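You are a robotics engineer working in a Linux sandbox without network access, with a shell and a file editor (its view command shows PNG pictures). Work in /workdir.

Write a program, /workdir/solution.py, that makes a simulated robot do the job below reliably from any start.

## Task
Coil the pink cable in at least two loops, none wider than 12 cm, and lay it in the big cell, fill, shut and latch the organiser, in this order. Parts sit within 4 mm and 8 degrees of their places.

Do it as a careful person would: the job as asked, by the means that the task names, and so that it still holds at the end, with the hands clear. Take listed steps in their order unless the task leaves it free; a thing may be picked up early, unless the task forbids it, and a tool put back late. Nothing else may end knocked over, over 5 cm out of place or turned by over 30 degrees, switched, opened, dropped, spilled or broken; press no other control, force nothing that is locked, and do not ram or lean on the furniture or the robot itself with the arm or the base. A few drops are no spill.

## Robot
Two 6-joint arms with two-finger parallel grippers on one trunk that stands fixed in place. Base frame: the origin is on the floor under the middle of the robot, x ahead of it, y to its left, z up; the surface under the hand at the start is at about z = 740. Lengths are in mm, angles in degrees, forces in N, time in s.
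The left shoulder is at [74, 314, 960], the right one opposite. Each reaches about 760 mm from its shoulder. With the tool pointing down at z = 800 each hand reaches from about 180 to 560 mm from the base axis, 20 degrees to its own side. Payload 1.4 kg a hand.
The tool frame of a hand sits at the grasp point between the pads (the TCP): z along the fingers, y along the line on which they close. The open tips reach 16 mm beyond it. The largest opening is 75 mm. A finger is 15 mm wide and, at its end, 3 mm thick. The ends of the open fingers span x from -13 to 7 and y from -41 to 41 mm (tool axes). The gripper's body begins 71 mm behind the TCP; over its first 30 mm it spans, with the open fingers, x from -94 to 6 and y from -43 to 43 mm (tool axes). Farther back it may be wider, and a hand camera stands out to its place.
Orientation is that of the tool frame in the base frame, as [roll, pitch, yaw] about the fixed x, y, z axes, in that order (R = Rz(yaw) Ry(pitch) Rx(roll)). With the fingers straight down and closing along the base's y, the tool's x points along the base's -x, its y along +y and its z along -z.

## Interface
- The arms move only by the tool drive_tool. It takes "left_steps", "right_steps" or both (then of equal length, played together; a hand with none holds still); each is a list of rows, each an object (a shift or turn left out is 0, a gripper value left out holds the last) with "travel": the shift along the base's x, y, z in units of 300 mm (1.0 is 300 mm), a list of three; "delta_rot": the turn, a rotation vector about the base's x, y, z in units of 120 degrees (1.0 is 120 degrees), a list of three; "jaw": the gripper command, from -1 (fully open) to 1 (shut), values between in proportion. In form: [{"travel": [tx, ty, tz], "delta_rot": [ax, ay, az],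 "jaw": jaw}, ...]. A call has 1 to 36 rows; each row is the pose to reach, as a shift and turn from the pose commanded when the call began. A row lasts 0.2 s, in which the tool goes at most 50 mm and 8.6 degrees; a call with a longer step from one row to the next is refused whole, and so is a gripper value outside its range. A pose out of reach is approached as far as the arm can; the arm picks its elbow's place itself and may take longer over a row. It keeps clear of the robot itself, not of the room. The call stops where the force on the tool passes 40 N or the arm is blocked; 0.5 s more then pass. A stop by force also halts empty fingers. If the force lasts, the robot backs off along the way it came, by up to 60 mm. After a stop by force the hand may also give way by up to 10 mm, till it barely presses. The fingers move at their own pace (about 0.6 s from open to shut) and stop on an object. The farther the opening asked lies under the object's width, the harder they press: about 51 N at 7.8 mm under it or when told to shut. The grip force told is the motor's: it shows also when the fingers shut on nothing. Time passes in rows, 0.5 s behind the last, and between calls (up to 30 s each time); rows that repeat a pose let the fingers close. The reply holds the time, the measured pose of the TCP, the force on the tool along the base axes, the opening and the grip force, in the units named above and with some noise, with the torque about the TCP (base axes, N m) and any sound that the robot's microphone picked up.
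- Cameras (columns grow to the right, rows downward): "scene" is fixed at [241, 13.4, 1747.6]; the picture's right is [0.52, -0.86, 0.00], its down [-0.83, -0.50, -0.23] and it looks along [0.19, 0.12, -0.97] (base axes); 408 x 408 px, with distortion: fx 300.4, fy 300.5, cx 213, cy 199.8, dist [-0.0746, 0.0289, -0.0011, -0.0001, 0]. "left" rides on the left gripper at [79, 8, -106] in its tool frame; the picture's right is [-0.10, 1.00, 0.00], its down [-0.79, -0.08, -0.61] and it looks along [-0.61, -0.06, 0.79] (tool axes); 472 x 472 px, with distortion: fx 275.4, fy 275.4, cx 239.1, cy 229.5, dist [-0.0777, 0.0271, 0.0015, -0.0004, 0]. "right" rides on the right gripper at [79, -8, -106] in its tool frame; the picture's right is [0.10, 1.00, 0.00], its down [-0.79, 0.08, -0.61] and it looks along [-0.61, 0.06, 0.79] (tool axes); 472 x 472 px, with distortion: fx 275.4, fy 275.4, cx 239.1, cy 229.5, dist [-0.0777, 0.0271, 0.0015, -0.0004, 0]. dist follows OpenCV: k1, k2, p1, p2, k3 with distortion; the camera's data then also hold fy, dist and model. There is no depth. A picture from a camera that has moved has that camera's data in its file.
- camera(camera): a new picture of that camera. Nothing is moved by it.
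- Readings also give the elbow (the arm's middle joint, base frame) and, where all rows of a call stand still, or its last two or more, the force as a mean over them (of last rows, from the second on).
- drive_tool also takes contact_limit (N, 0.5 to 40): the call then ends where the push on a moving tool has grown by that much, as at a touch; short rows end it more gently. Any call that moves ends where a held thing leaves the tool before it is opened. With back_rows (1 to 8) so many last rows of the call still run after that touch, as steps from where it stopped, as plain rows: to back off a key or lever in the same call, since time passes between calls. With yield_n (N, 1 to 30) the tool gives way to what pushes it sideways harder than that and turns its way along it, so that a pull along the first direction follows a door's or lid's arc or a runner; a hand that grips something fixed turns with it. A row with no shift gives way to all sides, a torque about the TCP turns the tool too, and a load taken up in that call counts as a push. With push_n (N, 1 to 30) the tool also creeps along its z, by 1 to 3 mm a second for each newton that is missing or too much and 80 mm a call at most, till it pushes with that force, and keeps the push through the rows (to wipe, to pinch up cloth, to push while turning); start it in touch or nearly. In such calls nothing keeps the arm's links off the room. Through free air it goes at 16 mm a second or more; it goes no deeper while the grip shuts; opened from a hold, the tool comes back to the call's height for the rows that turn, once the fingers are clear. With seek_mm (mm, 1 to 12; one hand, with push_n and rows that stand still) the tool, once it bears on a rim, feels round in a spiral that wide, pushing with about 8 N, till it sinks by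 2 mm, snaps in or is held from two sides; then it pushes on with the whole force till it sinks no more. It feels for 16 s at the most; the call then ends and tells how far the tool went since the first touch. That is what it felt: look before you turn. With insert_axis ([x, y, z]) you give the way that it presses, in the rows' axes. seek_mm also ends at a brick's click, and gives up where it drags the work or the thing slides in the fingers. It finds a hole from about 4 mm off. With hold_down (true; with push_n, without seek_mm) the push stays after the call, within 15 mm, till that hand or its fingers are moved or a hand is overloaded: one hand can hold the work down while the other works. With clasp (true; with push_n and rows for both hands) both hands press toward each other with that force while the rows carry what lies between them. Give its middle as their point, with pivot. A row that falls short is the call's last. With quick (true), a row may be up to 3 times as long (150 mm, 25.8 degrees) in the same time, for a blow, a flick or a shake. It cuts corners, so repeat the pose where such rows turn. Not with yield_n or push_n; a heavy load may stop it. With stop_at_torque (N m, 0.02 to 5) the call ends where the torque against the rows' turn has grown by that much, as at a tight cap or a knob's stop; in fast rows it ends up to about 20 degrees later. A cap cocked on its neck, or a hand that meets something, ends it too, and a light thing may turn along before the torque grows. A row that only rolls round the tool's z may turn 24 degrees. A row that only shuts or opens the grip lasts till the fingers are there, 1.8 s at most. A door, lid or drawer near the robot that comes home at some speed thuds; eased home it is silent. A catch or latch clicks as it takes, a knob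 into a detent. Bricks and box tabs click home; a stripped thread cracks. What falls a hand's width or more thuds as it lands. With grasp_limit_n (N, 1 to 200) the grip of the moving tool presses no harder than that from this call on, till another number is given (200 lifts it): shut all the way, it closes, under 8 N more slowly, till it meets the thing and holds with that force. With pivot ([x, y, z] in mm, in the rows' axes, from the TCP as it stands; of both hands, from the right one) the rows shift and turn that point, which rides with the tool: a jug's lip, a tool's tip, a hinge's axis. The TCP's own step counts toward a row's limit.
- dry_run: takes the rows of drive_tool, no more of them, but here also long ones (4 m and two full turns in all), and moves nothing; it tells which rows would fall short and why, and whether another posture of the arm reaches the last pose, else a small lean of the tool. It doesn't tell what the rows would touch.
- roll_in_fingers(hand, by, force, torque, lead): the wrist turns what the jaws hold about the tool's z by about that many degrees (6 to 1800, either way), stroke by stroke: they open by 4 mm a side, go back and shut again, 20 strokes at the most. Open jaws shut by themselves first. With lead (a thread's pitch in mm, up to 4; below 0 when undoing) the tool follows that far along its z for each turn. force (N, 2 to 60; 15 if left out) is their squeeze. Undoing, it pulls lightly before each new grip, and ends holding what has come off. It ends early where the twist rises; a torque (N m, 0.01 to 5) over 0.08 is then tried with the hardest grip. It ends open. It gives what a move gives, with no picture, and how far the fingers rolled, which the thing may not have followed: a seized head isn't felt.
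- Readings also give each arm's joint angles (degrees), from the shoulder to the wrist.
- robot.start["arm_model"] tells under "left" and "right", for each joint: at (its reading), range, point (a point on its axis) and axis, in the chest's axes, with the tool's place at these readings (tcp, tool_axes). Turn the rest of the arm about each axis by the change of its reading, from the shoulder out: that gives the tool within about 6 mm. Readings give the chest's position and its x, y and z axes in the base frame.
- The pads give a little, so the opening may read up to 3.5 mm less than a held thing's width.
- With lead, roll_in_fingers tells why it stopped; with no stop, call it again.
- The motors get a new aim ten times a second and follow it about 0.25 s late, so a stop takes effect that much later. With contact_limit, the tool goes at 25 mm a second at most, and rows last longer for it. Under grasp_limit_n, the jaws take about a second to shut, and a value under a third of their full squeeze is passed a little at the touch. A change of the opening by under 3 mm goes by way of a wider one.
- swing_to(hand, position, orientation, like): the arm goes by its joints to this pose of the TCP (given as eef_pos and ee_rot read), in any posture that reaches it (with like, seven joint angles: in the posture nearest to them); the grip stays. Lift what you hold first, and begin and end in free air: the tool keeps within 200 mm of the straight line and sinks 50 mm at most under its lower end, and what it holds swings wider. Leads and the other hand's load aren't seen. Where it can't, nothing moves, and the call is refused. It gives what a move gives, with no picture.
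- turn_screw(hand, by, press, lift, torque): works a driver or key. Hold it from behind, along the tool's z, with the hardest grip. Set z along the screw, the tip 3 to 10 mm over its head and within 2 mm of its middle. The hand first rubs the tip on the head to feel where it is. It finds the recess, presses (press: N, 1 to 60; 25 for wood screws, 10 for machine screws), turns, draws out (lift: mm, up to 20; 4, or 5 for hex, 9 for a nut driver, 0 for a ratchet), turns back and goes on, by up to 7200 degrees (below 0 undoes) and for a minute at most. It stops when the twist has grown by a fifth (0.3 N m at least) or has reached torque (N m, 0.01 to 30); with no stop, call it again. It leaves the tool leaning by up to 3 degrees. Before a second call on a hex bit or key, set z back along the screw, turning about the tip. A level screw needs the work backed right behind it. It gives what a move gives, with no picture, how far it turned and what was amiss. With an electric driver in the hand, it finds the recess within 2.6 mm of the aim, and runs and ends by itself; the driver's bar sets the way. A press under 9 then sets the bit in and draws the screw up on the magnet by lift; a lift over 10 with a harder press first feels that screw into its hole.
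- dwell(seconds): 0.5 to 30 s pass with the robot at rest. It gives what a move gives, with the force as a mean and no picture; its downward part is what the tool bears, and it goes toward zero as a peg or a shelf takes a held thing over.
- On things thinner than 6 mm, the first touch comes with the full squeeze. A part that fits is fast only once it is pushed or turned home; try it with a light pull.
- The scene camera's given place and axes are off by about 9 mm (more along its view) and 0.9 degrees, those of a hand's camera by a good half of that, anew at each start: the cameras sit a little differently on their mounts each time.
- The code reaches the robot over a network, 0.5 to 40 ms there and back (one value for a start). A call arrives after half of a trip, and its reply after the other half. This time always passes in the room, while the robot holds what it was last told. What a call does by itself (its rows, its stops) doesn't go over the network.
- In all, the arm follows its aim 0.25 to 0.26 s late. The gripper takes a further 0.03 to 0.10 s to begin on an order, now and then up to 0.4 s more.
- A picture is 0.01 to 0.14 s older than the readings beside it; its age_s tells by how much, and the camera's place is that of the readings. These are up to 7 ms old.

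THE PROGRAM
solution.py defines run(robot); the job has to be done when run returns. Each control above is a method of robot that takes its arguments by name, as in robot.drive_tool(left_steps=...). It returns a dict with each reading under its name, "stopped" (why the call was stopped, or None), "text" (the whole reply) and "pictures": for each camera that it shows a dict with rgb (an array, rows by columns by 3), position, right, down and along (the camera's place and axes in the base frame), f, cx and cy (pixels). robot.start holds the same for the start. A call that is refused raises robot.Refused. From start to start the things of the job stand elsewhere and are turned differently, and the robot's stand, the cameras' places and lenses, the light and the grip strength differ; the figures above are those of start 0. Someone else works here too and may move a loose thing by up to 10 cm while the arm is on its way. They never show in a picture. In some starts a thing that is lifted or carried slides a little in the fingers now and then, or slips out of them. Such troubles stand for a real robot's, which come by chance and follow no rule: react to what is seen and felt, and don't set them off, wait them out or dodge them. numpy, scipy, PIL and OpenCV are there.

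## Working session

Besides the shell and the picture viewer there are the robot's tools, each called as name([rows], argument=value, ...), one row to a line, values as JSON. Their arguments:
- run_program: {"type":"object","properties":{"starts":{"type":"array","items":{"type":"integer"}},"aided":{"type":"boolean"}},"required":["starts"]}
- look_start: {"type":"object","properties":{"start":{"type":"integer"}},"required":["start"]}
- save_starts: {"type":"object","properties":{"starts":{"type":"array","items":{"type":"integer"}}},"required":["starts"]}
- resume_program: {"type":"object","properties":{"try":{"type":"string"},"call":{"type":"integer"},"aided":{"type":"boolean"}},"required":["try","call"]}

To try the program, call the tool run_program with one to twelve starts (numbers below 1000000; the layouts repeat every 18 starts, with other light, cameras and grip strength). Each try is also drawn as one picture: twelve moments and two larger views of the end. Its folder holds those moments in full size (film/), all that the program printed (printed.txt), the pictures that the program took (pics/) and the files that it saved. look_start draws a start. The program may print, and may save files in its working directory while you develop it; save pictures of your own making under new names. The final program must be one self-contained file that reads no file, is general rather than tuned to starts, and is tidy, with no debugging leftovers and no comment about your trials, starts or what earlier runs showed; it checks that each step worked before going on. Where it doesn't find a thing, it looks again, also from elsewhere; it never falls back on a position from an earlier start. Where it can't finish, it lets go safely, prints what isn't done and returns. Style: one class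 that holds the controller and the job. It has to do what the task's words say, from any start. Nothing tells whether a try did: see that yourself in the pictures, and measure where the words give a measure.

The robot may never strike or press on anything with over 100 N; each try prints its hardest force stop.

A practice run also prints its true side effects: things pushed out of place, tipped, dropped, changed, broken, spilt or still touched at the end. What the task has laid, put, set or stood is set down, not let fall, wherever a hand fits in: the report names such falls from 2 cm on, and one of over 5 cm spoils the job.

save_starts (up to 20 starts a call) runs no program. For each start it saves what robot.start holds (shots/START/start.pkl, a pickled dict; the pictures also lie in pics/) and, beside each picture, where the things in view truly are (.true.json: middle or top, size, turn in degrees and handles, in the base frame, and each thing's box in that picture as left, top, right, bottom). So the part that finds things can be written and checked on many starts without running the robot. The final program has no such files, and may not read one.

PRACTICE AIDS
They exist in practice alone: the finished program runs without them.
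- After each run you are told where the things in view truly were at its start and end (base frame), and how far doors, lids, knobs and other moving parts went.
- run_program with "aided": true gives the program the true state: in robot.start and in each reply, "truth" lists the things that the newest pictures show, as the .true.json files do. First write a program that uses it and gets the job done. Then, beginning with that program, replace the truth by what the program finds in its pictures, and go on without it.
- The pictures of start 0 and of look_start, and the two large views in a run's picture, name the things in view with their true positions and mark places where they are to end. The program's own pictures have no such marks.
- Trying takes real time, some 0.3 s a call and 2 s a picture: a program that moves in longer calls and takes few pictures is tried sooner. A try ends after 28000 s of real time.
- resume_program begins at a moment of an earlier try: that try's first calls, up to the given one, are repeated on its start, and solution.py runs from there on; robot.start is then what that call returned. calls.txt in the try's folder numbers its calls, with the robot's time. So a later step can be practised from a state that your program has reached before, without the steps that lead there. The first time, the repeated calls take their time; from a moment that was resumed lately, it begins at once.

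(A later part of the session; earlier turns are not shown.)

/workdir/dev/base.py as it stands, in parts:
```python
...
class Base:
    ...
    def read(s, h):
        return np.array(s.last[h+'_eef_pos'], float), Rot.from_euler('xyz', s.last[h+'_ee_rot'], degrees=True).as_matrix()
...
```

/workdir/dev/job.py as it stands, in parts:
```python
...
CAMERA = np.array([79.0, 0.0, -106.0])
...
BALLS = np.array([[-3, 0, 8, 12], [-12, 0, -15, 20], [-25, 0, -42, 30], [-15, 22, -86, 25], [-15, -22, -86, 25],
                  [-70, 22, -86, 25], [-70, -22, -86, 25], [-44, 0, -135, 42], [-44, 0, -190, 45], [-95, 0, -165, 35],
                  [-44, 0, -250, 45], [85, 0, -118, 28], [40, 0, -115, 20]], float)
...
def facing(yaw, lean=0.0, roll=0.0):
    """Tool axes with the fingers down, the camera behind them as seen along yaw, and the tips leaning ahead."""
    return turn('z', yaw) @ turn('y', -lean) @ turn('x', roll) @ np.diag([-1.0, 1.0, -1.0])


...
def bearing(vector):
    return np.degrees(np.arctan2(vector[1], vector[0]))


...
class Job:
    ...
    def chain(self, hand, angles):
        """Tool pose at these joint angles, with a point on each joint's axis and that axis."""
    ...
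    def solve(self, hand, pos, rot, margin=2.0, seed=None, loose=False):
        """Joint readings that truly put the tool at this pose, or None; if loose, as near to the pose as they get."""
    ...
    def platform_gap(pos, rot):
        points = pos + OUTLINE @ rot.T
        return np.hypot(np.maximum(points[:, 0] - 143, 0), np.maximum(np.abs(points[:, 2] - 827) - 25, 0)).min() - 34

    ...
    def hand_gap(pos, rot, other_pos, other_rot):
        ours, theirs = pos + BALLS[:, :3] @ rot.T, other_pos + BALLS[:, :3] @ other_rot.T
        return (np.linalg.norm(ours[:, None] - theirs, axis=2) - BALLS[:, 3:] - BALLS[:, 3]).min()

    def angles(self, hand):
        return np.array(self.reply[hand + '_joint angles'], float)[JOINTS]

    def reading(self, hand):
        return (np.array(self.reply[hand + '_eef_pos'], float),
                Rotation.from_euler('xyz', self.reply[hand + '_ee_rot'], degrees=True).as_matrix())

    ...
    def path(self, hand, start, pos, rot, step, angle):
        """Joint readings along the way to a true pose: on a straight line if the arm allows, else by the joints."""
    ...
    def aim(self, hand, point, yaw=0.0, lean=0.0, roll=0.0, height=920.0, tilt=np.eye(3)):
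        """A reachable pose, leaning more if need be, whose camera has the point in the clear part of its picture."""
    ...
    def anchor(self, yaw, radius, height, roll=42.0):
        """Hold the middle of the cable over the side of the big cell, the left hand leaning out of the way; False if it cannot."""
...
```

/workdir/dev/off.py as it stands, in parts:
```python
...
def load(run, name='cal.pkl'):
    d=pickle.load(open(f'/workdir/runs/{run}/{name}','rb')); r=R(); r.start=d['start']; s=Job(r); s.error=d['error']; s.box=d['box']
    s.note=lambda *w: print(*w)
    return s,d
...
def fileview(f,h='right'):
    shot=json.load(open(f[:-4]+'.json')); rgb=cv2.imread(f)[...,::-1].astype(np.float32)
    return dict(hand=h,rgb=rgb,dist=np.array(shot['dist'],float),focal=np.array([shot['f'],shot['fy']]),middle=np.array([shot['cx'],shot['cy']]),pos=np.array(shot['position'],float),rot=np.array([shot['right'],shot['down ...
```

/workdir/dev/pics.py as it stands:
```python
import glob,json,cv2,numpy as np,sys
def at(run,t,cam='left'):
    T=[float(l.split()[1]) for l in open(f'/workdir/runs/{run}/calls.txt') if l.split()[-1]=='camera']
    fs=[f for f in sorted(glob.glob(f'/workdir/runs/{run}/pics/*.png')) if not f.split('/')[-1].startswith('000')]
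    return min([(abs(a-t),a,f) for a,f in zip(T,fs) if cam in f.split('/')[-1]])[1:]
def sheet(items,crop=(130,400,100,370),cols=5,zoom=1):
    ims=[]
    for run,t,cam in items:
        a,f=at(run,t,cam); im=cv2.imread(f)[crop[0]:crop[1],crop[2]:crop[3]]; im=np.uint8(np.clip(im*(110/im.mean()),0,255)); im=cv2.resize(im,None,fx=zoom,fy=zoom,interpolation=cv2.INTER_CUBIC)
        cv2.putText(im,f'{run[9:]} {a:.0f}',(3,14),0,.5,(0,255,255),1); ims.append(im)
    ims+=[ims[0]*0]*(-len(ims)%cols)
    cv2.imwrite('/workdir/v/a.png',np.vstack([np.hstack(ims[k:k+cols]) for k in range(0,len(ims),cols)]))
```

View /workdir/v/a.png

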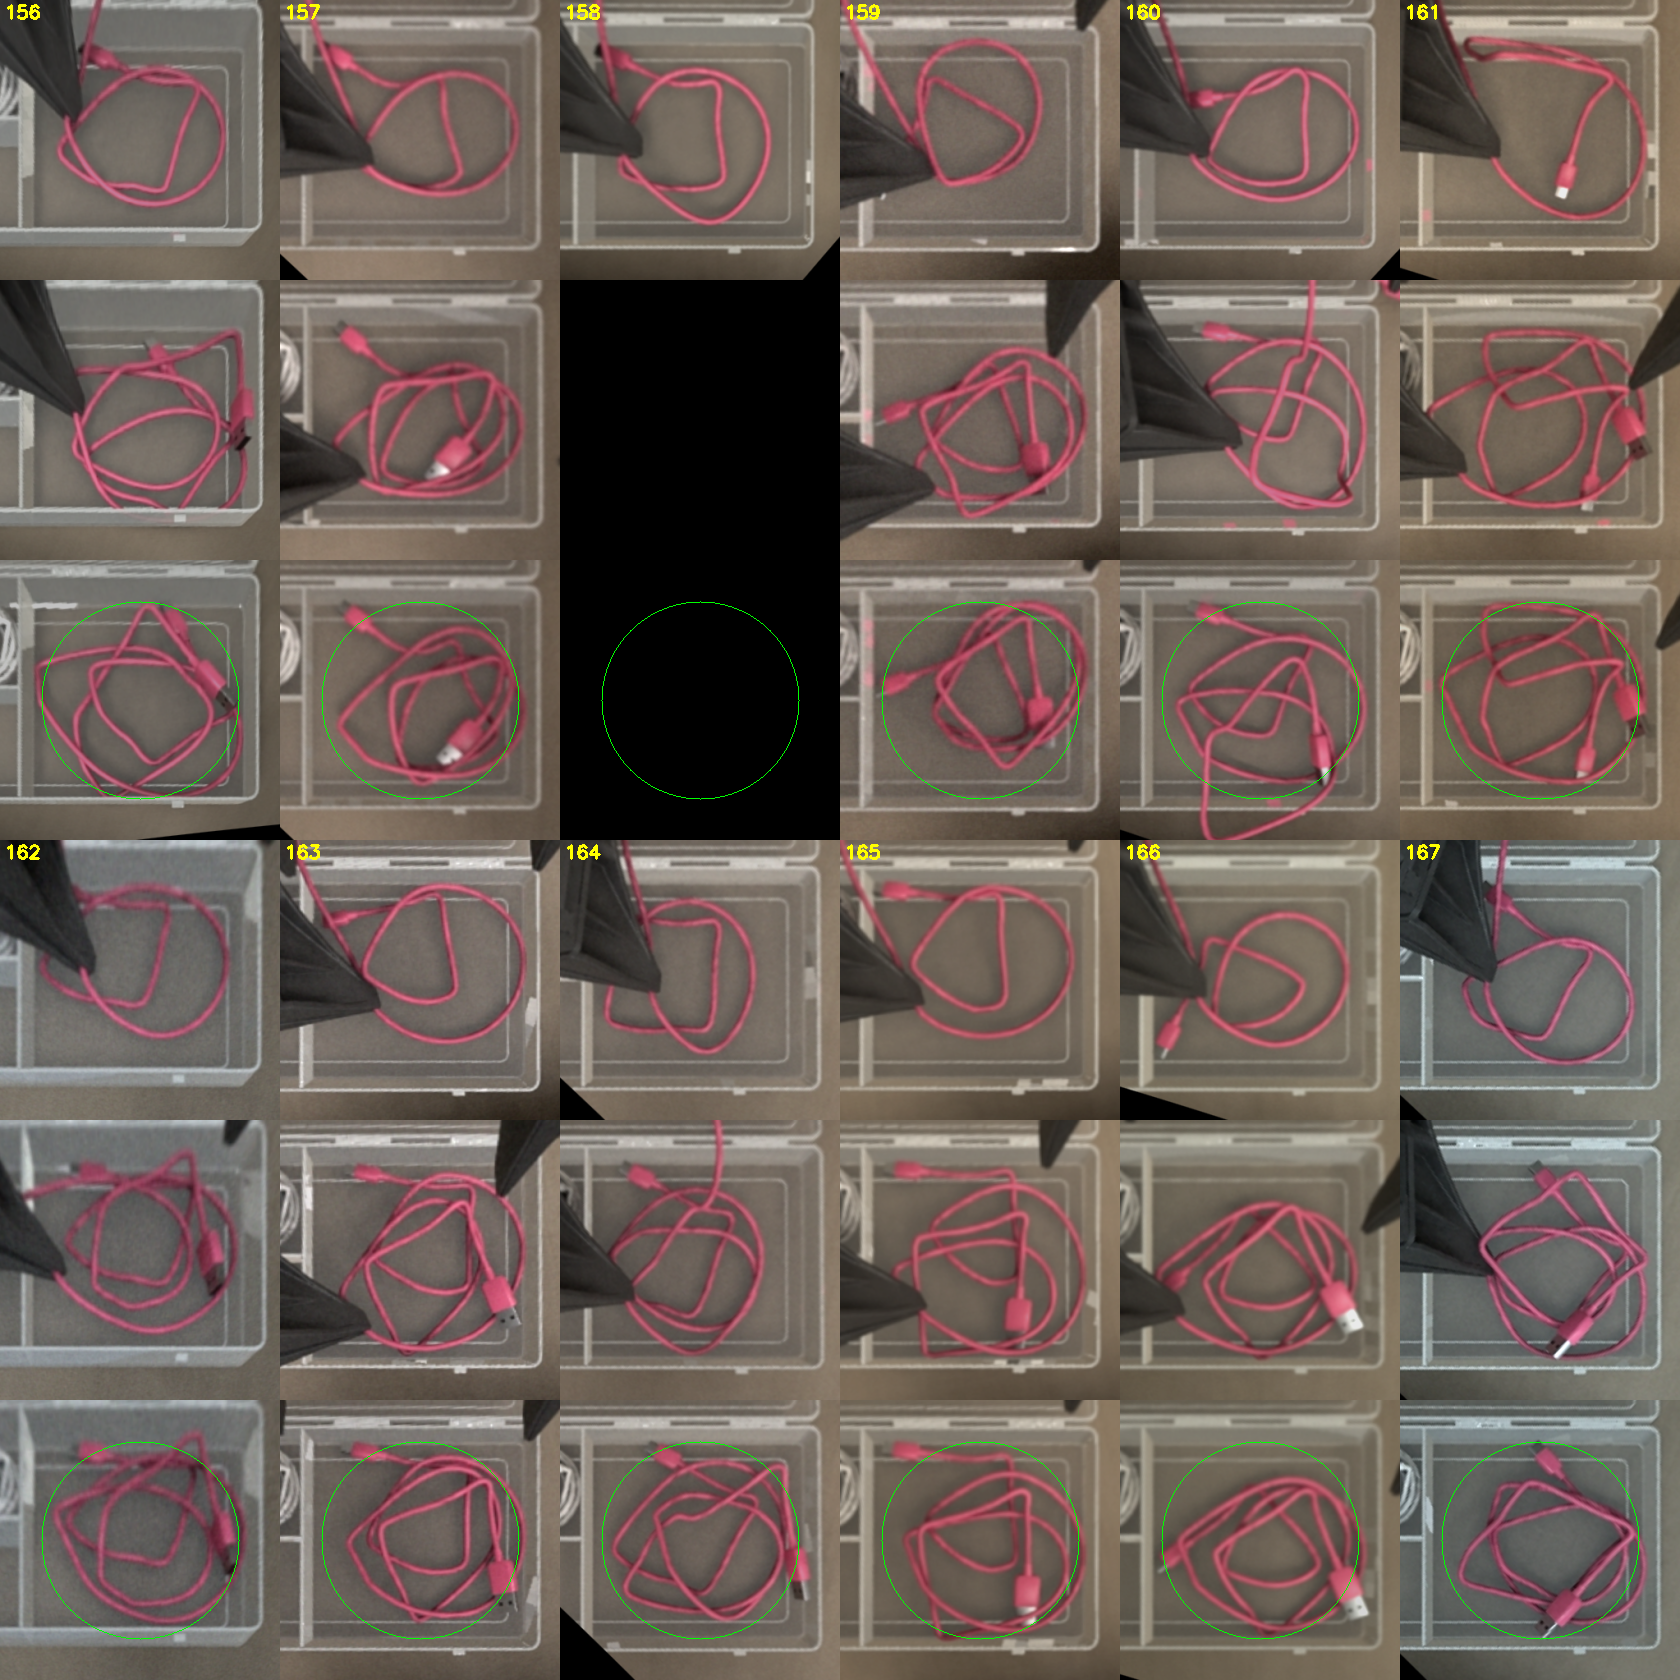

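```bash
cd /workdir; grep -B2 'short:' runs/078_start156/log.txt runs/078_start160/log.txt runs/078_start167/log.txt runs/077_start149/log.txt runs/077_start153/log.txt -h | grep -v '^--' | cut -c1-170; grep -B1 -A1 'short: 7' runs/078_start158/log.txt | cut -c1-200; awk '$2>333 && $2<343' runs/078_start158/calls.txt | cut -c1-150; python - <<'Q'
import sys; sys.path.insert(0,'/workdir/dev')
import pics
pics.sheet([('078_start158',t,'right') for t in (391,414,439.2,440.9,446.1,459,479.2,495.7)],(0,330,60,410),4,1.2)
Q
```

```text
581.3 bundle 0.74 [328.2 362.  189.    0. ]
585.6 close 0.707399902970268 [ 1.5 -2.1 -1.5  0. ]
590.2 short: 8 ['row 1 (left hand): the force on the tool passed its limit at 40 N (the readings are from after the stop); the commanded pose is now the measured one']
637.4 room 0 0
652.8 relocate 32 262 [-6.   3.3  0.9] -0.1
664.0 short: 58 ["row 6 (row 6: the arm would meet the robot's body; short by 7.0 mm and 6.0 degrees)"]
664.7 short: 88 ["row 1 (row 1: the arm would meet the robot's body; short by 13.0 mm and 6.0 degrees)"]
667.9 SOUND heard: thud
669.6 short: 111 ["row 1 (row 1: the arm would meet the robot's body; short by 10.0 mm and 4.0 degrees)"]
671.4 short: 56 ["row 6 (row 6: the arm would meet the robot's body; short by 8.0 mm and 1.0 degrees)"]
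675.1 short: 54 ["row 1 (row 1: the arm would meet the robot's body; short by 17.0 mm and 0.0 degrees)"]
675.9 short: 165 ["row 1 (row 1: the arm would meet the robot's body; short by 18.0 mm and 7.0 degrees)"]
292.7 holds right 10.0 43 1.2 55.1
295.2 sweep [] (-53, 0, -16) (155, 0, -16)
317.6 short: 22 ['row 17 (left hand): the arm was blocked (arm near the other arm); the commanded pose is now the measured one']
391.9 turn round 230 165 173 13 -11 -78
391.9 sweep [] (-11, 0, 0) (-78, 0, 0)
400.8 short: 17 ['row 12 (left hand): the arm was blocked (arm near the other arm); the commanded pose is now the measured one']
402.6 traced 153 [ 63.2 145.4] 0.9767441860465116
402.6 hook 0.46 [-19. -15.] -60
412.0 short: 9 ['row 2 (right hand): the force on the tool passed its limit at 40 N (the readings are from after the stop); the commanded pose is now the measured one']
546.5 lid 68 43 169
549.3 room 0 0
564.4 short: 29 ['row 9 (row 9: the arm would meet the other arm; short by 30.0 mm and 4.0 degrees)']
528.0 lid 53 41 169
530.7 room 0 0
546.0 short: 10 ['row 9 (row 9: the arm would meet the other arm; short by 13.0 mm and 2.0 degrees)']
542.5 lid 24 20 113
544.9 room 0 0
561.3 short: 14 ['row 12 (row 12: the arm would meet the other arm; short by 15.0 mm and 2.0 degrees)']
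468.0 sweep [] (65, 0, -8) (-83, 0, -8)
472.7 short: 72 []
479.2 short: 71 []
479.2 no tail
243 333.6 s drive_tool
244 334.9 s drive_tool
245 336.0 s drive_tool
246 336.9 s drive_tool
247 337.7 s drive_tool
248 338.4 s drive_tool
249 342.3 s drive_tool
250 342.3 s camera
```

View /workdir/v/a.png

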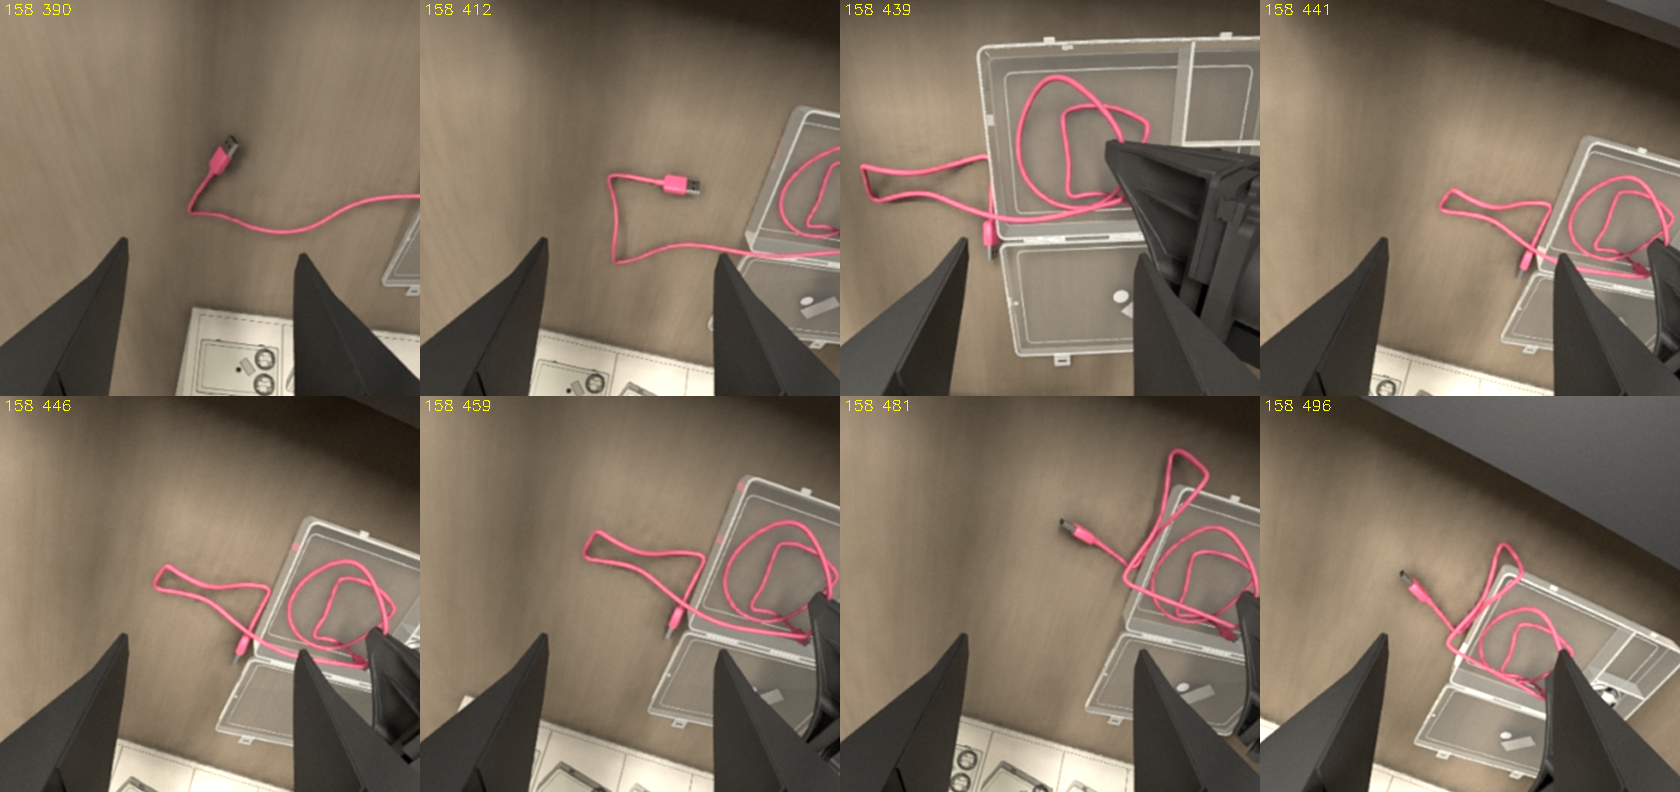

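```bash
cd /workdir; for d in runs/07[5678]_*; do echo "$(grep ' tail \(14.\|15.\|16.\) ' $d/log.txt | sed -n 2p | grep -o 'bend.*') ${d##*start} L$(( ${d##*start} % 18 )) $(grep 'turn round' $d/log.txt | sed -n 2p | cut -d' ' -f4-7) | $(awk '/turn round/{n++} n==2 && / hook | traced /{printf "%s %s ", $2, ($2=="hook")?$NF:$3} n==2&&/stroke|no tail/{print $2,$5; exit}' $d/log.txt) blk $(grep -c 'was blocked' $d/log.txt)"; done | sort -k2,2n | tail -32; cat > v/q81.py <<'Q'
import sys; sys.path.insert(0,'/workdir/dev')
from off import *
def setpose(s,hand,pos,rot):
    a=s.solve(hand,pos,rot,1.5); p,r=s.chain(hand,a)[:2]
    s.reply={**s.reply,hand+'_joint angles':np.insert(a,2,0),hand+'_eef_pos':p,hand+'_ee_rot':Rotation.from_matrix(r).as_euler('xyz',degrees=True)}
    return a
def parts(s,hand,a):
    p,r,pts,_=s.chain(hand,a+s.error[hand][:6]); return p,r,pts
for run in ('078_start158','078_start160','075_start122','075_start124','077_start150','078_start166','078_start163','078_start156','077_start151','077_start144'):
    s,d=load(run,'state.pkl'); s.note=lambda *a:None; s.settle=lambda h:None
    setpose(s,'right',np.array([280,-440,950.]),facing(-10))
    for args in ((12,32,19),(8,14,45)):
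        s.move=lambda h,pos,rot,**k:setpose(s,h,pos,rot); s.anchor(*args)
        goals=[s.aim('right',s.box[:2],yaw=s.box[2]+aside,lean=lean,height=height) for aside,lean,height in product((0,25,-25,-50,50),(-14,-8),(920,895))]
        goals=sorted(filter(None,goals),key=lambda g:np.linalg.norm((g[0]+g[1]@CAMERA-s.box)[:2])//25)
        pl,rl,L=parts(s,'left',s.angles('left')); pr,rr,Rr=parts(s,'right',s.solve('right',*goals[0]))
        seg=lambda P,i,j:np.linspace(P[i],P[j],12); D=lambda A,B:round(np.linalg.norm(A[:,None]-B,axis=2).min())
        balls=lambda p,r:p+BALLS[:,:3]@r.T
        print(run[9:],np.round(s.box),'yaw',round(bearing(-rr[:2,0])),'z',pr[2].round(),'gap',round(s.hand_gap(pr,rr,pl,rl)),'fore-fore',D(seg(L,2,3),seg(Rr,2,3)),'Lfore-Rwrist',D(seg(L,2,3),seg(Rr,3,5)),'wrists',D(seg(L,3,5),seg(Rr,3,5)),'Lfore-Rballs',D(seg(L,2,3),balls(pr,rr)),'Lwrist-Rballs',D(seg(L,3,5),balls(pr,rr)))
print(np.round((L-pl)@rl))
Q
timeout 60 python v/q81.py; grep ' taut' runs/078_start160/log.txt | tr '\n' ' '
```

```text
bend 69 138 L12 229 180 146 15 | traced -13 stroke 265 blk 0
bend 70 143 L17 221 170 157 14 | traced 164 hook -24 stroke 255 blk 0
bend 70 163 L1 225 197 149 13 | traced -26 stroke 251 blk 0
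bend 71 141 L15 239 203 155 13 | traced 176 hook -9 stroke 264 blk 0
bend 73 152 L8 202 178 147 0 | traced -70 stroke 242 blk 0
bend 74 154 L10 232 182 146 13 | traced -151 hook -15 stroke 277 blk 0
bend 74 161 L17 206 176 150 16 | traced -178 hook -27 stroke 250 blk 0
bend 75 135 L9 227 202 147 0 | traced -39 stroke 242 blk 0
bend 79 117 L9 229 204 147 0 | hook -48 stroke 236 blk 0
bend 80 126 L0 242 177 156 12 | traced 33 hook -9 stroke 273 blk 0
bend 80 144 L0 243 178 155 15 | traced -26 stroke 268 blk 0
bend 81 121 L13 281 235 162 13 | traced -27 stroke 252 blk 0
bend 82 108 L0 239 175 155 13 | hook -45 stroke 238 blk 0
bend 82 133 L7 229 203 147 0 | traced -54 stroke 238 blk 0
bend 82 162 L0 192 163 150 13 | traced -93 hook -36 stroke 238 blk 0
bend 84 167 L5 228 167 165 12 | traced 168 hook -6 stroke 282 blk 0
bend 86 149 L5 196 165 151 14 | traced 145 hook -21 stroke 260 blk 0
bend 87 120 L12 228 175 145 13 | traced -178 hook -3 stroke 270 blk 0
bend 89 153 L9 229 204 147 0 | hook -60 no 128 blk 0
bend 89 159 L15 241 188 159 16 | traced 154 hook -33 stroke 250 blk 0
bend 90 113 L5 203 170 153 13 | traced -127 hook -15 stroke 264 blk 0
bend 91 156 L12 220 182 146 12 | traced -23 stroke 257 blk 0
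bend 92 128 L2 239 175 166 14 | traced -48 stroke 279 blk 0
bend 93 155 L11 225 169 170 12 | traced 162 hook -9 stroke 294 blk 0
bend 93 160 L16 230 165 173 13 | traced 153 hook -60 no 128 blk 2
bend 95 137 L11 226 165 169 14 | traced 89 hook -24 stroke 276 blk 1
bend 96 148 L4 232 170 169 15 | traced 158 hook -12 stroke 289 blk 0
bend 97 157 L13 247 184 155 13 | traced -133 hook -6 stroke 276 blk 0
bend 99 118 L10 223 180 146 13 | traced -42 stroke 258 blk 0
bend 99 130 L4 231 173 170 14 | hook -63 no 128 blk 0
bend 101 124 L16 229 164 174 13 | traced -37 stroke 251 blk 2
bend 103 158 L14 212 184 149 10 | traced -121 hook -57 no 128 blk 2
158 [300. -86.   1.] yaw 1 z 895.0 gap 59 fore-fore 262 Lfore-Rwrist 208 wrists 204 Lfore-Rballs 165 Lwrist-Rballs 135
158 [300. -86.   1.] yaw 1 z 895.0 gap 31 fore-fore 226 Lfore-Rwrist 175 wrists 168 Lfore-Rballs 137 Lwrist-Rballs 112
160 [306. -70.   5.] yaw -20 z 920.0 gap 84 fore-fore 302 Lfore-Rwrist 246 wrists 245 Lfore-Rballs 194 Lwrist-Rballs 157
160 [306. -70.   5.] yaw -20 z 920.0 gap 53 fore-fore 268 Lfore-Rwrist 213 wrists 210 Lfore-Rballs 165 Lwrist-Rballs 130
122 [264. -95. -15.] yaw -15 z 920.0 gap 81 fore-fore 286 Lfore-Rwrist 231 wrists 231 Lfore-Rballs 182 Lwrist-Rballs 155
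122 [264. -95. -15.] yaw -15 z 920.0 gap 50 fore-fore 268 Lfore-Rwrist 212 wrists 207 Lfore-Rballs 165 Lwrist-Rballs 127
124 [305. -73.   4.] yaw 4 z 895.0 gap 57 fore-fore 255 Lfore-Rwrist 200 wrists 197 Lfore-Rballs 159 Lwrist-Rballs 133
124 [305. -73.   4.] yaw 4 z 895.0 gap 29 fore-fore 219 Lfore-Rwrist 167 wrists 162 Lfore-Rballs 131 Lwrist-Rballs 110
150 [309. -93. -11.] yaw -11 z 920.0 gap 79 fore-fore 295 Lfore-Rwrist 236 wrists 234 Lfore-Rballs 186 Lwrist-Rballs 151
150 [309. -93. -11.] yaw -11 z 920.0 gap 48 fore-fore 259 Lfore-Rwrist 201 wrists 198 Lfore-Rballs 155 Lwrist-Rballs 124
166 [335. -30.   2.] yaw -23 z 895.0 gap 74 fore-fore 285 Lfore-Rwrist 236 wrists 233 Lfore-Rballs 181 Lwrist-Rballs 152
166 [335. -30.   2.] yaw -23 z 895.0 gap 46 fore-fore 249 Lfore-Rwrist 205 wrists 200 Lfore-Rballs 159 Lwrist-Rballs 129
163 [295.  12. -13.] yaw -13 z 895.0 gap 68 fore-fore 261 Lfore-Rwrist 217 wrists 216 Lfore-Rballs 171 Lwrist-Rballs 145
163 [295.  12. -13.] yaw -13 z 895.0 gap 40 fore-fore 231 Lfore-Rwrist 186 wrists 183 Lfore-Rballs 145 Lwrist-Rballs 122
156 [315. 135.  27.] yaw 27 z 895.0 gap 85 fore-fore 196 Lfore-Rwrist 178 wrists 209 Lfore-Rballs 142 Lwrist-Rballs 156
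156 [315. 135.  27.] yaw 27 z 895.0 gap 64 fore-fore 182 Lfore-Rwrist 164 wrists 189 Lfore-Rballs 129 Lwrist-Rballs 138
151 [308.  -6. -30.] yaw -30 z 920.0 gap 89 fore-fore 298 Lfore-Rwrist 250 wrists 250 Lfore-Rballs 181 Lwrist-Rballs 163
151 [308.  -6. -30.] yaw -30 z 920.0 gap 58 fore-fore 269 Lfore-Rwrist 218 wrists 217 Lfore-Rballs 160 Lwrist-Rballs 137
144 [391. 101.  10.] yaw 10 z 895.0 gap 78 fore-fore 198 Lfore-Rwrist 172 wrists 199 Lfore-Rballs 140 Lwrist-Rballs 150
144 [391. 101.  10.] yaw 10 z 895.0 gap 59 fore-fore 183 Lfore-Rwrist 156 wrists 180 Lfore-Rballs 124 Lwrist-Rballs 131
[[ 346.   81. -172.]
 [ 333.   49. -202.]
 [ 179. -117. -338.]
 [ -33.  -50. -220.]
 [ -83.   -8. -166.]
 [ -44.    0. -131.]]
217.6 taut 451 447 242.2 taut 447 446 264.6 taut 447 442 339.2 taut 405 408 362.4 taut 392 400 386.7 taut 387 387 
```

```bash
cd /workdir; cat > v/q82.py <<'Q'
exec(open('v/q81.py').read().split("for run in")[0])
import pics
ax=np.array([[0.10,1,0],[-.79,.08,-.61],[-.61,.06,.79]]).T
for run in ('078_start158','078_start160','075_start124','076_start137','075_start122','077_start150','078_start166','078_start163','078_start156','077_start144','078_start167','078_start159'):
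    s,d=load(run,'state.pkl'); s.note=lambda *a:None; s.settle=lambda h:None
    L=open(f'runs/{run}/log.txt').read().split('\n'); t0=[float(l.split()[0]) for l in L if 'STATE' in l][0]
    ts=[(float(l.split()[0]),'BLOCK' if 'was blocked' in L[i-1] else '') for i,l in enumerate(L) if ' relocate ' in l and float(l.split()[0])>t0][:4]
    for (t,b),args in zip(ts,((55,-15,45),(12,32,19),(8,14,45),(32,28,15))):
        setpose(s,'right',np.array([280,-440,950.]),facing(-10)); s.move=lambda h,pos,rot,**k:setpose(s,h,pos,rot); s.anchor(*args)
        v=fileview(pics.at(run,t,'right')[1]); R=Rotation.from_matrix(v['rot']@np.linalg.inv(ax)).as_matrix(); p=v['pos']-R@[79,-8,-106]
        e=s.error['right']; s.error['right']=e*0; a=s.solve('right',p,R,0,loose=True); s.error['right']=e
        pl,rl,Lp=parts(s,'left',s.angles('left')); pr,rr,Rr=parts(s,'right',a)
        seg=lambda P,i,j:np.linspace(P[i],P[j],12); D=lambda A,B:round(np.linalg.norm(A[:,None]-B,axis=2).min())
        cam=np.array([pr+rr@CAMERA])
        if b or args[0] in(12,8): print(run[9:],b or '     ',args[0],np.round(pr-np.r_[s.box[:2],0]),'yaw',round(bearing(-rr[:2,0])),'Lyaw',round(bearing(-rl[:2,0])),'Lz',np.round(rl[:,2],2)[:2],'gap',round(s.hand_gap(pr,rr,pl,rl)),'ff',D(seg(Lp,2,3),seg(Rr,2,3)),'ww',D(seg(Lp,3,5),seg(Rr,3,5)),'cam',D(cam,seg(Lp,2,3)),D(cam,np.array([pl+rl@CAMERA])),'Lplat',round(s.platform_gap(*s.reading('left'))),'Lj',np.round(s.angles('left')))
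Q
timeout 60 python v/q82.py
```

```text
158 BLOCK 12 [ 20.  -3. 889.] yaw 44 Lyaw 4 Lz [-0.1 -0.7] gap 50 ff 199 ww 151 cam 236 213 Lplat 36 Lj [ 39.  41. 119.  -6.  55.  53.]
158 BLOCK 8 [ 37. -27. 884.] yaw -7 Lyaw 0 Lz [-0.1 -0.7] gap 54 ff 246 ww 193 cam 186 172 Lplat 57 Lj [ 40.  40. 111.   5.  54.  50.]
160 BLOCK 12 [ 19.  -0. 890.] yaw 46 Lyaw 4 Lz [-0.1 -0.7] gap 44 ff 189 ww 143 cam 229 214 Lplat 43 Lj [ 36.  41. 119.  -4.  52.  50.]
160 BLOCK 8 [ 36. -14. 889.] yaw -4 Lyaw 0 Lz [-0.1 -0.7] gap 44 ff 234 ww 180 cam 176 170 Lplat 63 Lj [ 38.  40. 111.   6.  51.  47.]
124 BLOCK 12 [ 22.   1. 891.] yaw 40 Lyaw 4 Lz [-0.1 -0.7] gap 47 ff 193 ww 146 cam 223 209 Lplat 43 Lj [ 36.  41. 119.  -5.  52.  51.]
124 BLOCK 8 [ 37. -17. 887.] yaw -5 Lyaw 0 Lz [-0.1 -0.7] gap 46 ff 235 ww 182 cam 177 168 Lplat 63 Lj [ 38.  40. 111.   6.  51.  48.]
137 BLOCK 55 [ -4.  -9. 916.] yaw -18 Lyaw 47 Lz [ 0.4 -0.6] gap 32 ff 272 ww 209 cam 142 137 Lplat 123 Lj [ 33.  37. 122. -22.  74.  86.]
137       12 [ -2.  -6. 897.] yaw 24 Lyaw 4 Lz [-0.1 -0.7] gap 64 ff 225 ww 171 cam 229 204 Lplat 146 Lj [23. 51. 95. 17. 48. 33.]
137       8 [ -1.  -6. 897.] yaw 23 Lyaw 0 Lz [-0.1 -0.7] gap 36 ff 200 ww 142 cam 214 176 Lplat 161 Lj [25. 51. 87. 27. 47. 31.]
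122       12 [ 36. -12. 921.] yaw -15 Lyaw -2 Lz [-0.2 -0.7] gap 83 ff 286 ww 231 cam 202 217 Lplat 24 Lj [ 42.  43. 117.  -2.  50.  53.]
122       8 [ 41. -23. 921.] yaw -16 Lyaw 0 Lz [-0.1 -0.7] gap 63 ff 279 ww 220 cam 188 198 Lplat 28 Lj [ 45.  37. 117.  -1.  56.  55.]
150       12 [ 40.  -6. 921.] yaw -11 Lyaw 4 Lz [-0.1 -0.7] gap 79 ff 294 ww 233 cam 199 222 Lplat 57 Lj [ 37.  43. 115.  -6.  54.  56.]
150       8 [ 39.  -5. 921.] yaw -12 Lyaw 0 Lz [-0.1 -0.7] gap 47 ff 259 ww 198 cam 172 190 Lplat 77 Lj [ 39.  42. 107.   4.  52.  53.]
166       12 [ 37. -13. 896.] yaw -23 Lyaw 4 Lz [-0.1 -0.7] gap 71 ff 282 ww 230 cam 176 199 Lplat 70 Lj [ 30.  42. 116.   2.  51.  44.]
166       8 [ 37. -16. 897.] yaw -24 Lyaw 0 Lz [-0.1 -0.7] gap 47 ff 251 ww 201 cam 157 171 Lplat 88 Lj [ 32.  41. 109.  12.  50.  42.]
163       12 [ 37.  -9. 890.] yaw -12 Lyaw 4 Lz [-0.1 -0.7] gap 66 ff 256 ww 212 cam 175 197 Lplat 41 Lj [ 25.  36. 129.  -3.  48.  42.]
163       8 [ 38. -11. 896.] yaw -14 Lyaw 0 Lz [-0.1 -0.7] gap 42 ff 232 ww 184 cam 157 171 Lplat 62 Lj [ 28.  33. 123.   7.  48.  40.]
156       12 [-41. -17. 888.] yaw 28 Lyaw 4 Lz [-0.1 -0.7] gap 82 ff 192 ww 204 cam 271 214 Lplat 61 Lj [  1.  36. 125.  20.  44.   9.]
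156       8 [-36. -22. 900.] yaw 26 Lyaw 0 Lz [-0.1 -0.7] gap 66 ff 187 ww 192 cam 262 200 Lplat 79 Lj [  5.  33. 121.  27.  44.   8.]
144       12 [-45.  -8. 887.] yaw 11 Lyaw 4 Lz [-0.1 -0.7] gap 77 ff 195 ww 197 cam 238 188 Lplat 135 Lj [  7.  47. 103.  27.  45.  11.]
144       8 [-42. -12. 898.] yaw 9 Lyaw 0 Lz [-0.1 -0.7] gap 62 ff 189 ww 185 cam 230 175 Lplat 149 Lj [10. 46. 98. 35. 45. 10.]
167       12 [ 32. -17. 915.] yaw -29 Lyaw 4 Lz [-0.1 -0.7] gap 84 ff 295 ww 245 cam 179 215 Lplat 63 Lj [ 26.  39. 122.   1.  50.  43.]
167       8 [ 35. -18. 922.] yaw -30 Lyaw 0 Lz [-0.1 -0.7] gap 57 ff 270 ww 216 cam 159 190 Lplat 83 Lj [ 28.  38. 115.  11.  49.  41.]
159       12 [ 36. -16. 895.] yaw -20 Lyaw 4 Lz [-0.1 -0.7] gap 74 ff 267 ww 226 cam 173 202 Lplat 31 Lj [ 24.  35. 131.  -0.  51.  32.]
159       8 [ 39. -21. 897.] yaw -21 Lyaw 0 Lz [-0.1 -0.7] gap 52 ff 244 ww 199 cam 157 175 Lplat 50 Lj [ 26.  32. 125.  10.  51.  31.]
```

```bash
cd /workdir; wc -l dev/job.py; cat dev/ed.py; grep -n "    def " dev/job.py | tr -s ' ' | tr '\n' ';' | cut -c1-6000
```

```text
1893 dev/job.py
class Ed:
    def __init__(s,f='/workdir/dev/job.py'): s.f=f; s.t=open(f).read()
    def put(s,a,b,new=''):
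        i=s.t.index(a); j=s.t.index(b,i); s.t=s.t[:i]+new+s.t[j:]
    def rep(s,a,b):
        assert a in s.t, a
        s.t=s.t.replace(a,b)
    def save(s): open(s.f,'w').write(s.t)
136: def __init__(self, robot):;163: def chain(self, hand, angles):;175: def solve(self, hand, pos, rot, margin=2.0, seed=None, loose=False):;197: def reachable(self, hand, pos, rot, margin=4.0):;208: def platform_gap(pos, rot):;213: def hand_gap(pos, rot, other_pos, other_rot):;217: def angles(self, hand):;220: def reading(self, hand):;224: def corrected(self, hand, angles, pos, rot):;231: def pose(self, hand):;234: def opening(self, hand):;239: def swivel(self, hand, angles):;244: def path(self, hand, start, pos, rot, step, angle):;262: def drive(self, hand, *goals, step=45.0, angle=8.0, jaw=None, hold=0, **options):;291: def resume(self, hand):;295: def move(self, hand, pos=None, rot=None, **options):;300: def grip(self, hand, width, hold=0, **options):;304: def park(self, hand):;312: def rise(self, hand, height):;316: def tip(self, hand):;320: def resting(self, hand, point, rot, width, surface):;325: def lower(self, hand, pos, firmly):;336: def pinch(self, hand, point, rot, width, surface=TABLE, firmly=True, gently=False):;350: def picture(self, hand):;366: def camera(self, view):;373: def project(self, view, points, camera=None):;385: def overhead(self, view, layer, centre, half, height, yaw=0.0, cell=1.0, fill=0.0):;392: def aim(self, hand, point, yaw=0.0, lean=0.0, roll=0.0, height=920.0, tilt=np.eye(3)):;402: def look(self, hand, point, **how):;409: def radial(self, hand, point):;415: def placed(self, points, box=None):;422: def spot_box(self, view, centre=(330, 20), radius=190, yaws=np.arange(-50, 51, 2.0), lifts=(0,)):;443: def edges(self, view, box, lines, reach):;466: def edge_terms(self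, view, box, found):;476: def about(pivot, axis):;482: def fingertips(self, views):;494: def tip_pixels(self, view):;499: def tip_terms(self, view, found):;508: def calibrate(self, views):;536: def register(self, views, box):;551: def relocate(self, view, radius=100, swing=24, least=10):;569: def search_box(self):;580: def survey(self):;604: def pink_map(self, view, centre, half, height=TABLE + 3):;608: def plugs(self, view, centre, half, height=TABLE + 5, thinnest=3.7):;630: def own_plug(self, view, centre, half, sense, height=TABLE + 5, thin=True):;632: def doubt(plug, side):;647: def sticks(self, view):;653: def find_plug(self, sense, looks=9):;670: def cable_map(self, views):;683: def trace(top, cell, course, length, corners=None):;705: def cable(self, gaps):;736: def local(self, points):;740: def off_box(self, points):;745: def in_cell(self, points):;750: def draped(self, points):;754: def relief(self, points):;762: def clears_box(self, pos, rot, width):;769: def strand_grip(self, hand, line, indices, leans, flips=(0,), asides=(0, -15, 15)):;786: def locate_strand(self, point, course, hands, thick):;813: def strand_pose(self, hand, point, rot, width):;821: def line_up(self, hand, point, rot, thick):;829: def pinch_strand(self, hand, point, rot, thick=3):;855: def holds(self, hand):;864: def approach(self, hand, pos, rot, **options):;871: def bow(self, along):;877: def take_middle(self):;919: def fetch(self, line, farther):;933: def parking(self):;938: def sweep(self, hand, waypoints, pitch=0.0, wish=(0.0, 0.0), **options):;961: def posture(self, hand, point, yaw, pitch, wish, choices=60):;969: def settle(self, hand):;974: def sink(self, hand, height):;978: def anchor(self, yaw, radius, height, roll=42.0):;992: def plug_stance(self, point, pointing, sense, width, hand='right'):;1007: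 def grip_plug(self, plug, sense, hand='right'):;1025: def let_go(self, hand, wider=12):;1031: def move_plug(self, sense, spot, pointing):;1042: def keep_parked(self, slack=90):;1048: def pull(self, sense):;1052: def straighten(self, sense, length):;1067: def grip_strand(self, sense):;1084: def pull_clear(self, sense):;1092: def view_tail(self, centre):;1096: def tail(self, sense, length):;1104: def follow(self, view, centre, sense, length):;1116: def hook(self, sense, along):;1147: def wound(sense, course):;1151: def grip_tail(self, sense, along):;1163: def cost(k):;1187: def put_down(self, way, lean):;1194: def plug_of(shape, length=14):;1198: def turn_round(self, sense, length, grip, yaw):;1219: def tauten(self, pull):;1228: def kink(self, sense, length):;1263: def check_anchor(self):;1267: def lay(self, sense, yaw, lean, turned):;1286: def lobe(self, sense, length):;1321: def view_cell(self, hand='right'):;1333: def inside(self, view, places):;1338: def overhang(self, view, plug):;1343: def outline(self, view):;1350: def lies_inside(self, sense):;1367: def spill(self, view, slack):;1389: def tuck(self, point, pointing, thick, sense=0, hand='right'):;1414: def put_back(self, piece):;1422: def wipe(self, point):;1452: def wind(self):;1473: def coil(self):;1492: def release(self):;1503: def bundle_match(self, view, pose, camera, part):;1509: def fit_bundle(self, view, pose, steps=(3, 3, 8, 0), part=slice(None)):;1520: def spot_bundle(self, view, centre, half):;1539: def find_bundle(self, last):;1555: def bundle_grip(self, pose, flip, lean, roll=0.0):;1560: def can_grip(self, pose, *stance):;1564: def bundle_place(self):;1567: def spare_place(self, yaw):;1572: def bundle_plan(self, pose):;1584: def take_bundle(self, pose, stance):;1605: def held_miss(self, stance, over,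 aside):;1623: def shift_bundle(self, miss, swing, height):;1629: def centre_bundle(self, stance, over, heights):;1638: def set_bundle(self, goal, stance, over):;1663: def packed_bundle(self):;1676: def fill(self):;1701: def view_box(self, hand, point=(33, 0, 0), height=890):;1710: def wall_grip(self, radius, lean, angle=LID_OPEN, box=None):;1716: def wall_stance(self, angles, boxes):;1723: def take_lid(self, radius, lean):;1733: def prop(self, hand, angles, depths, outside):;1748: def lid_plan(self):;1753: def latch_pose(self, hand, back, height):;1758: def handy(self, box):;1766: def make_room(self):;1790: def lid_state(self, view):;1792: def support(angle):;1800: def swing_lid(self, upright):;1834: def shut(self):;1846: def latch(self, hand):;
```

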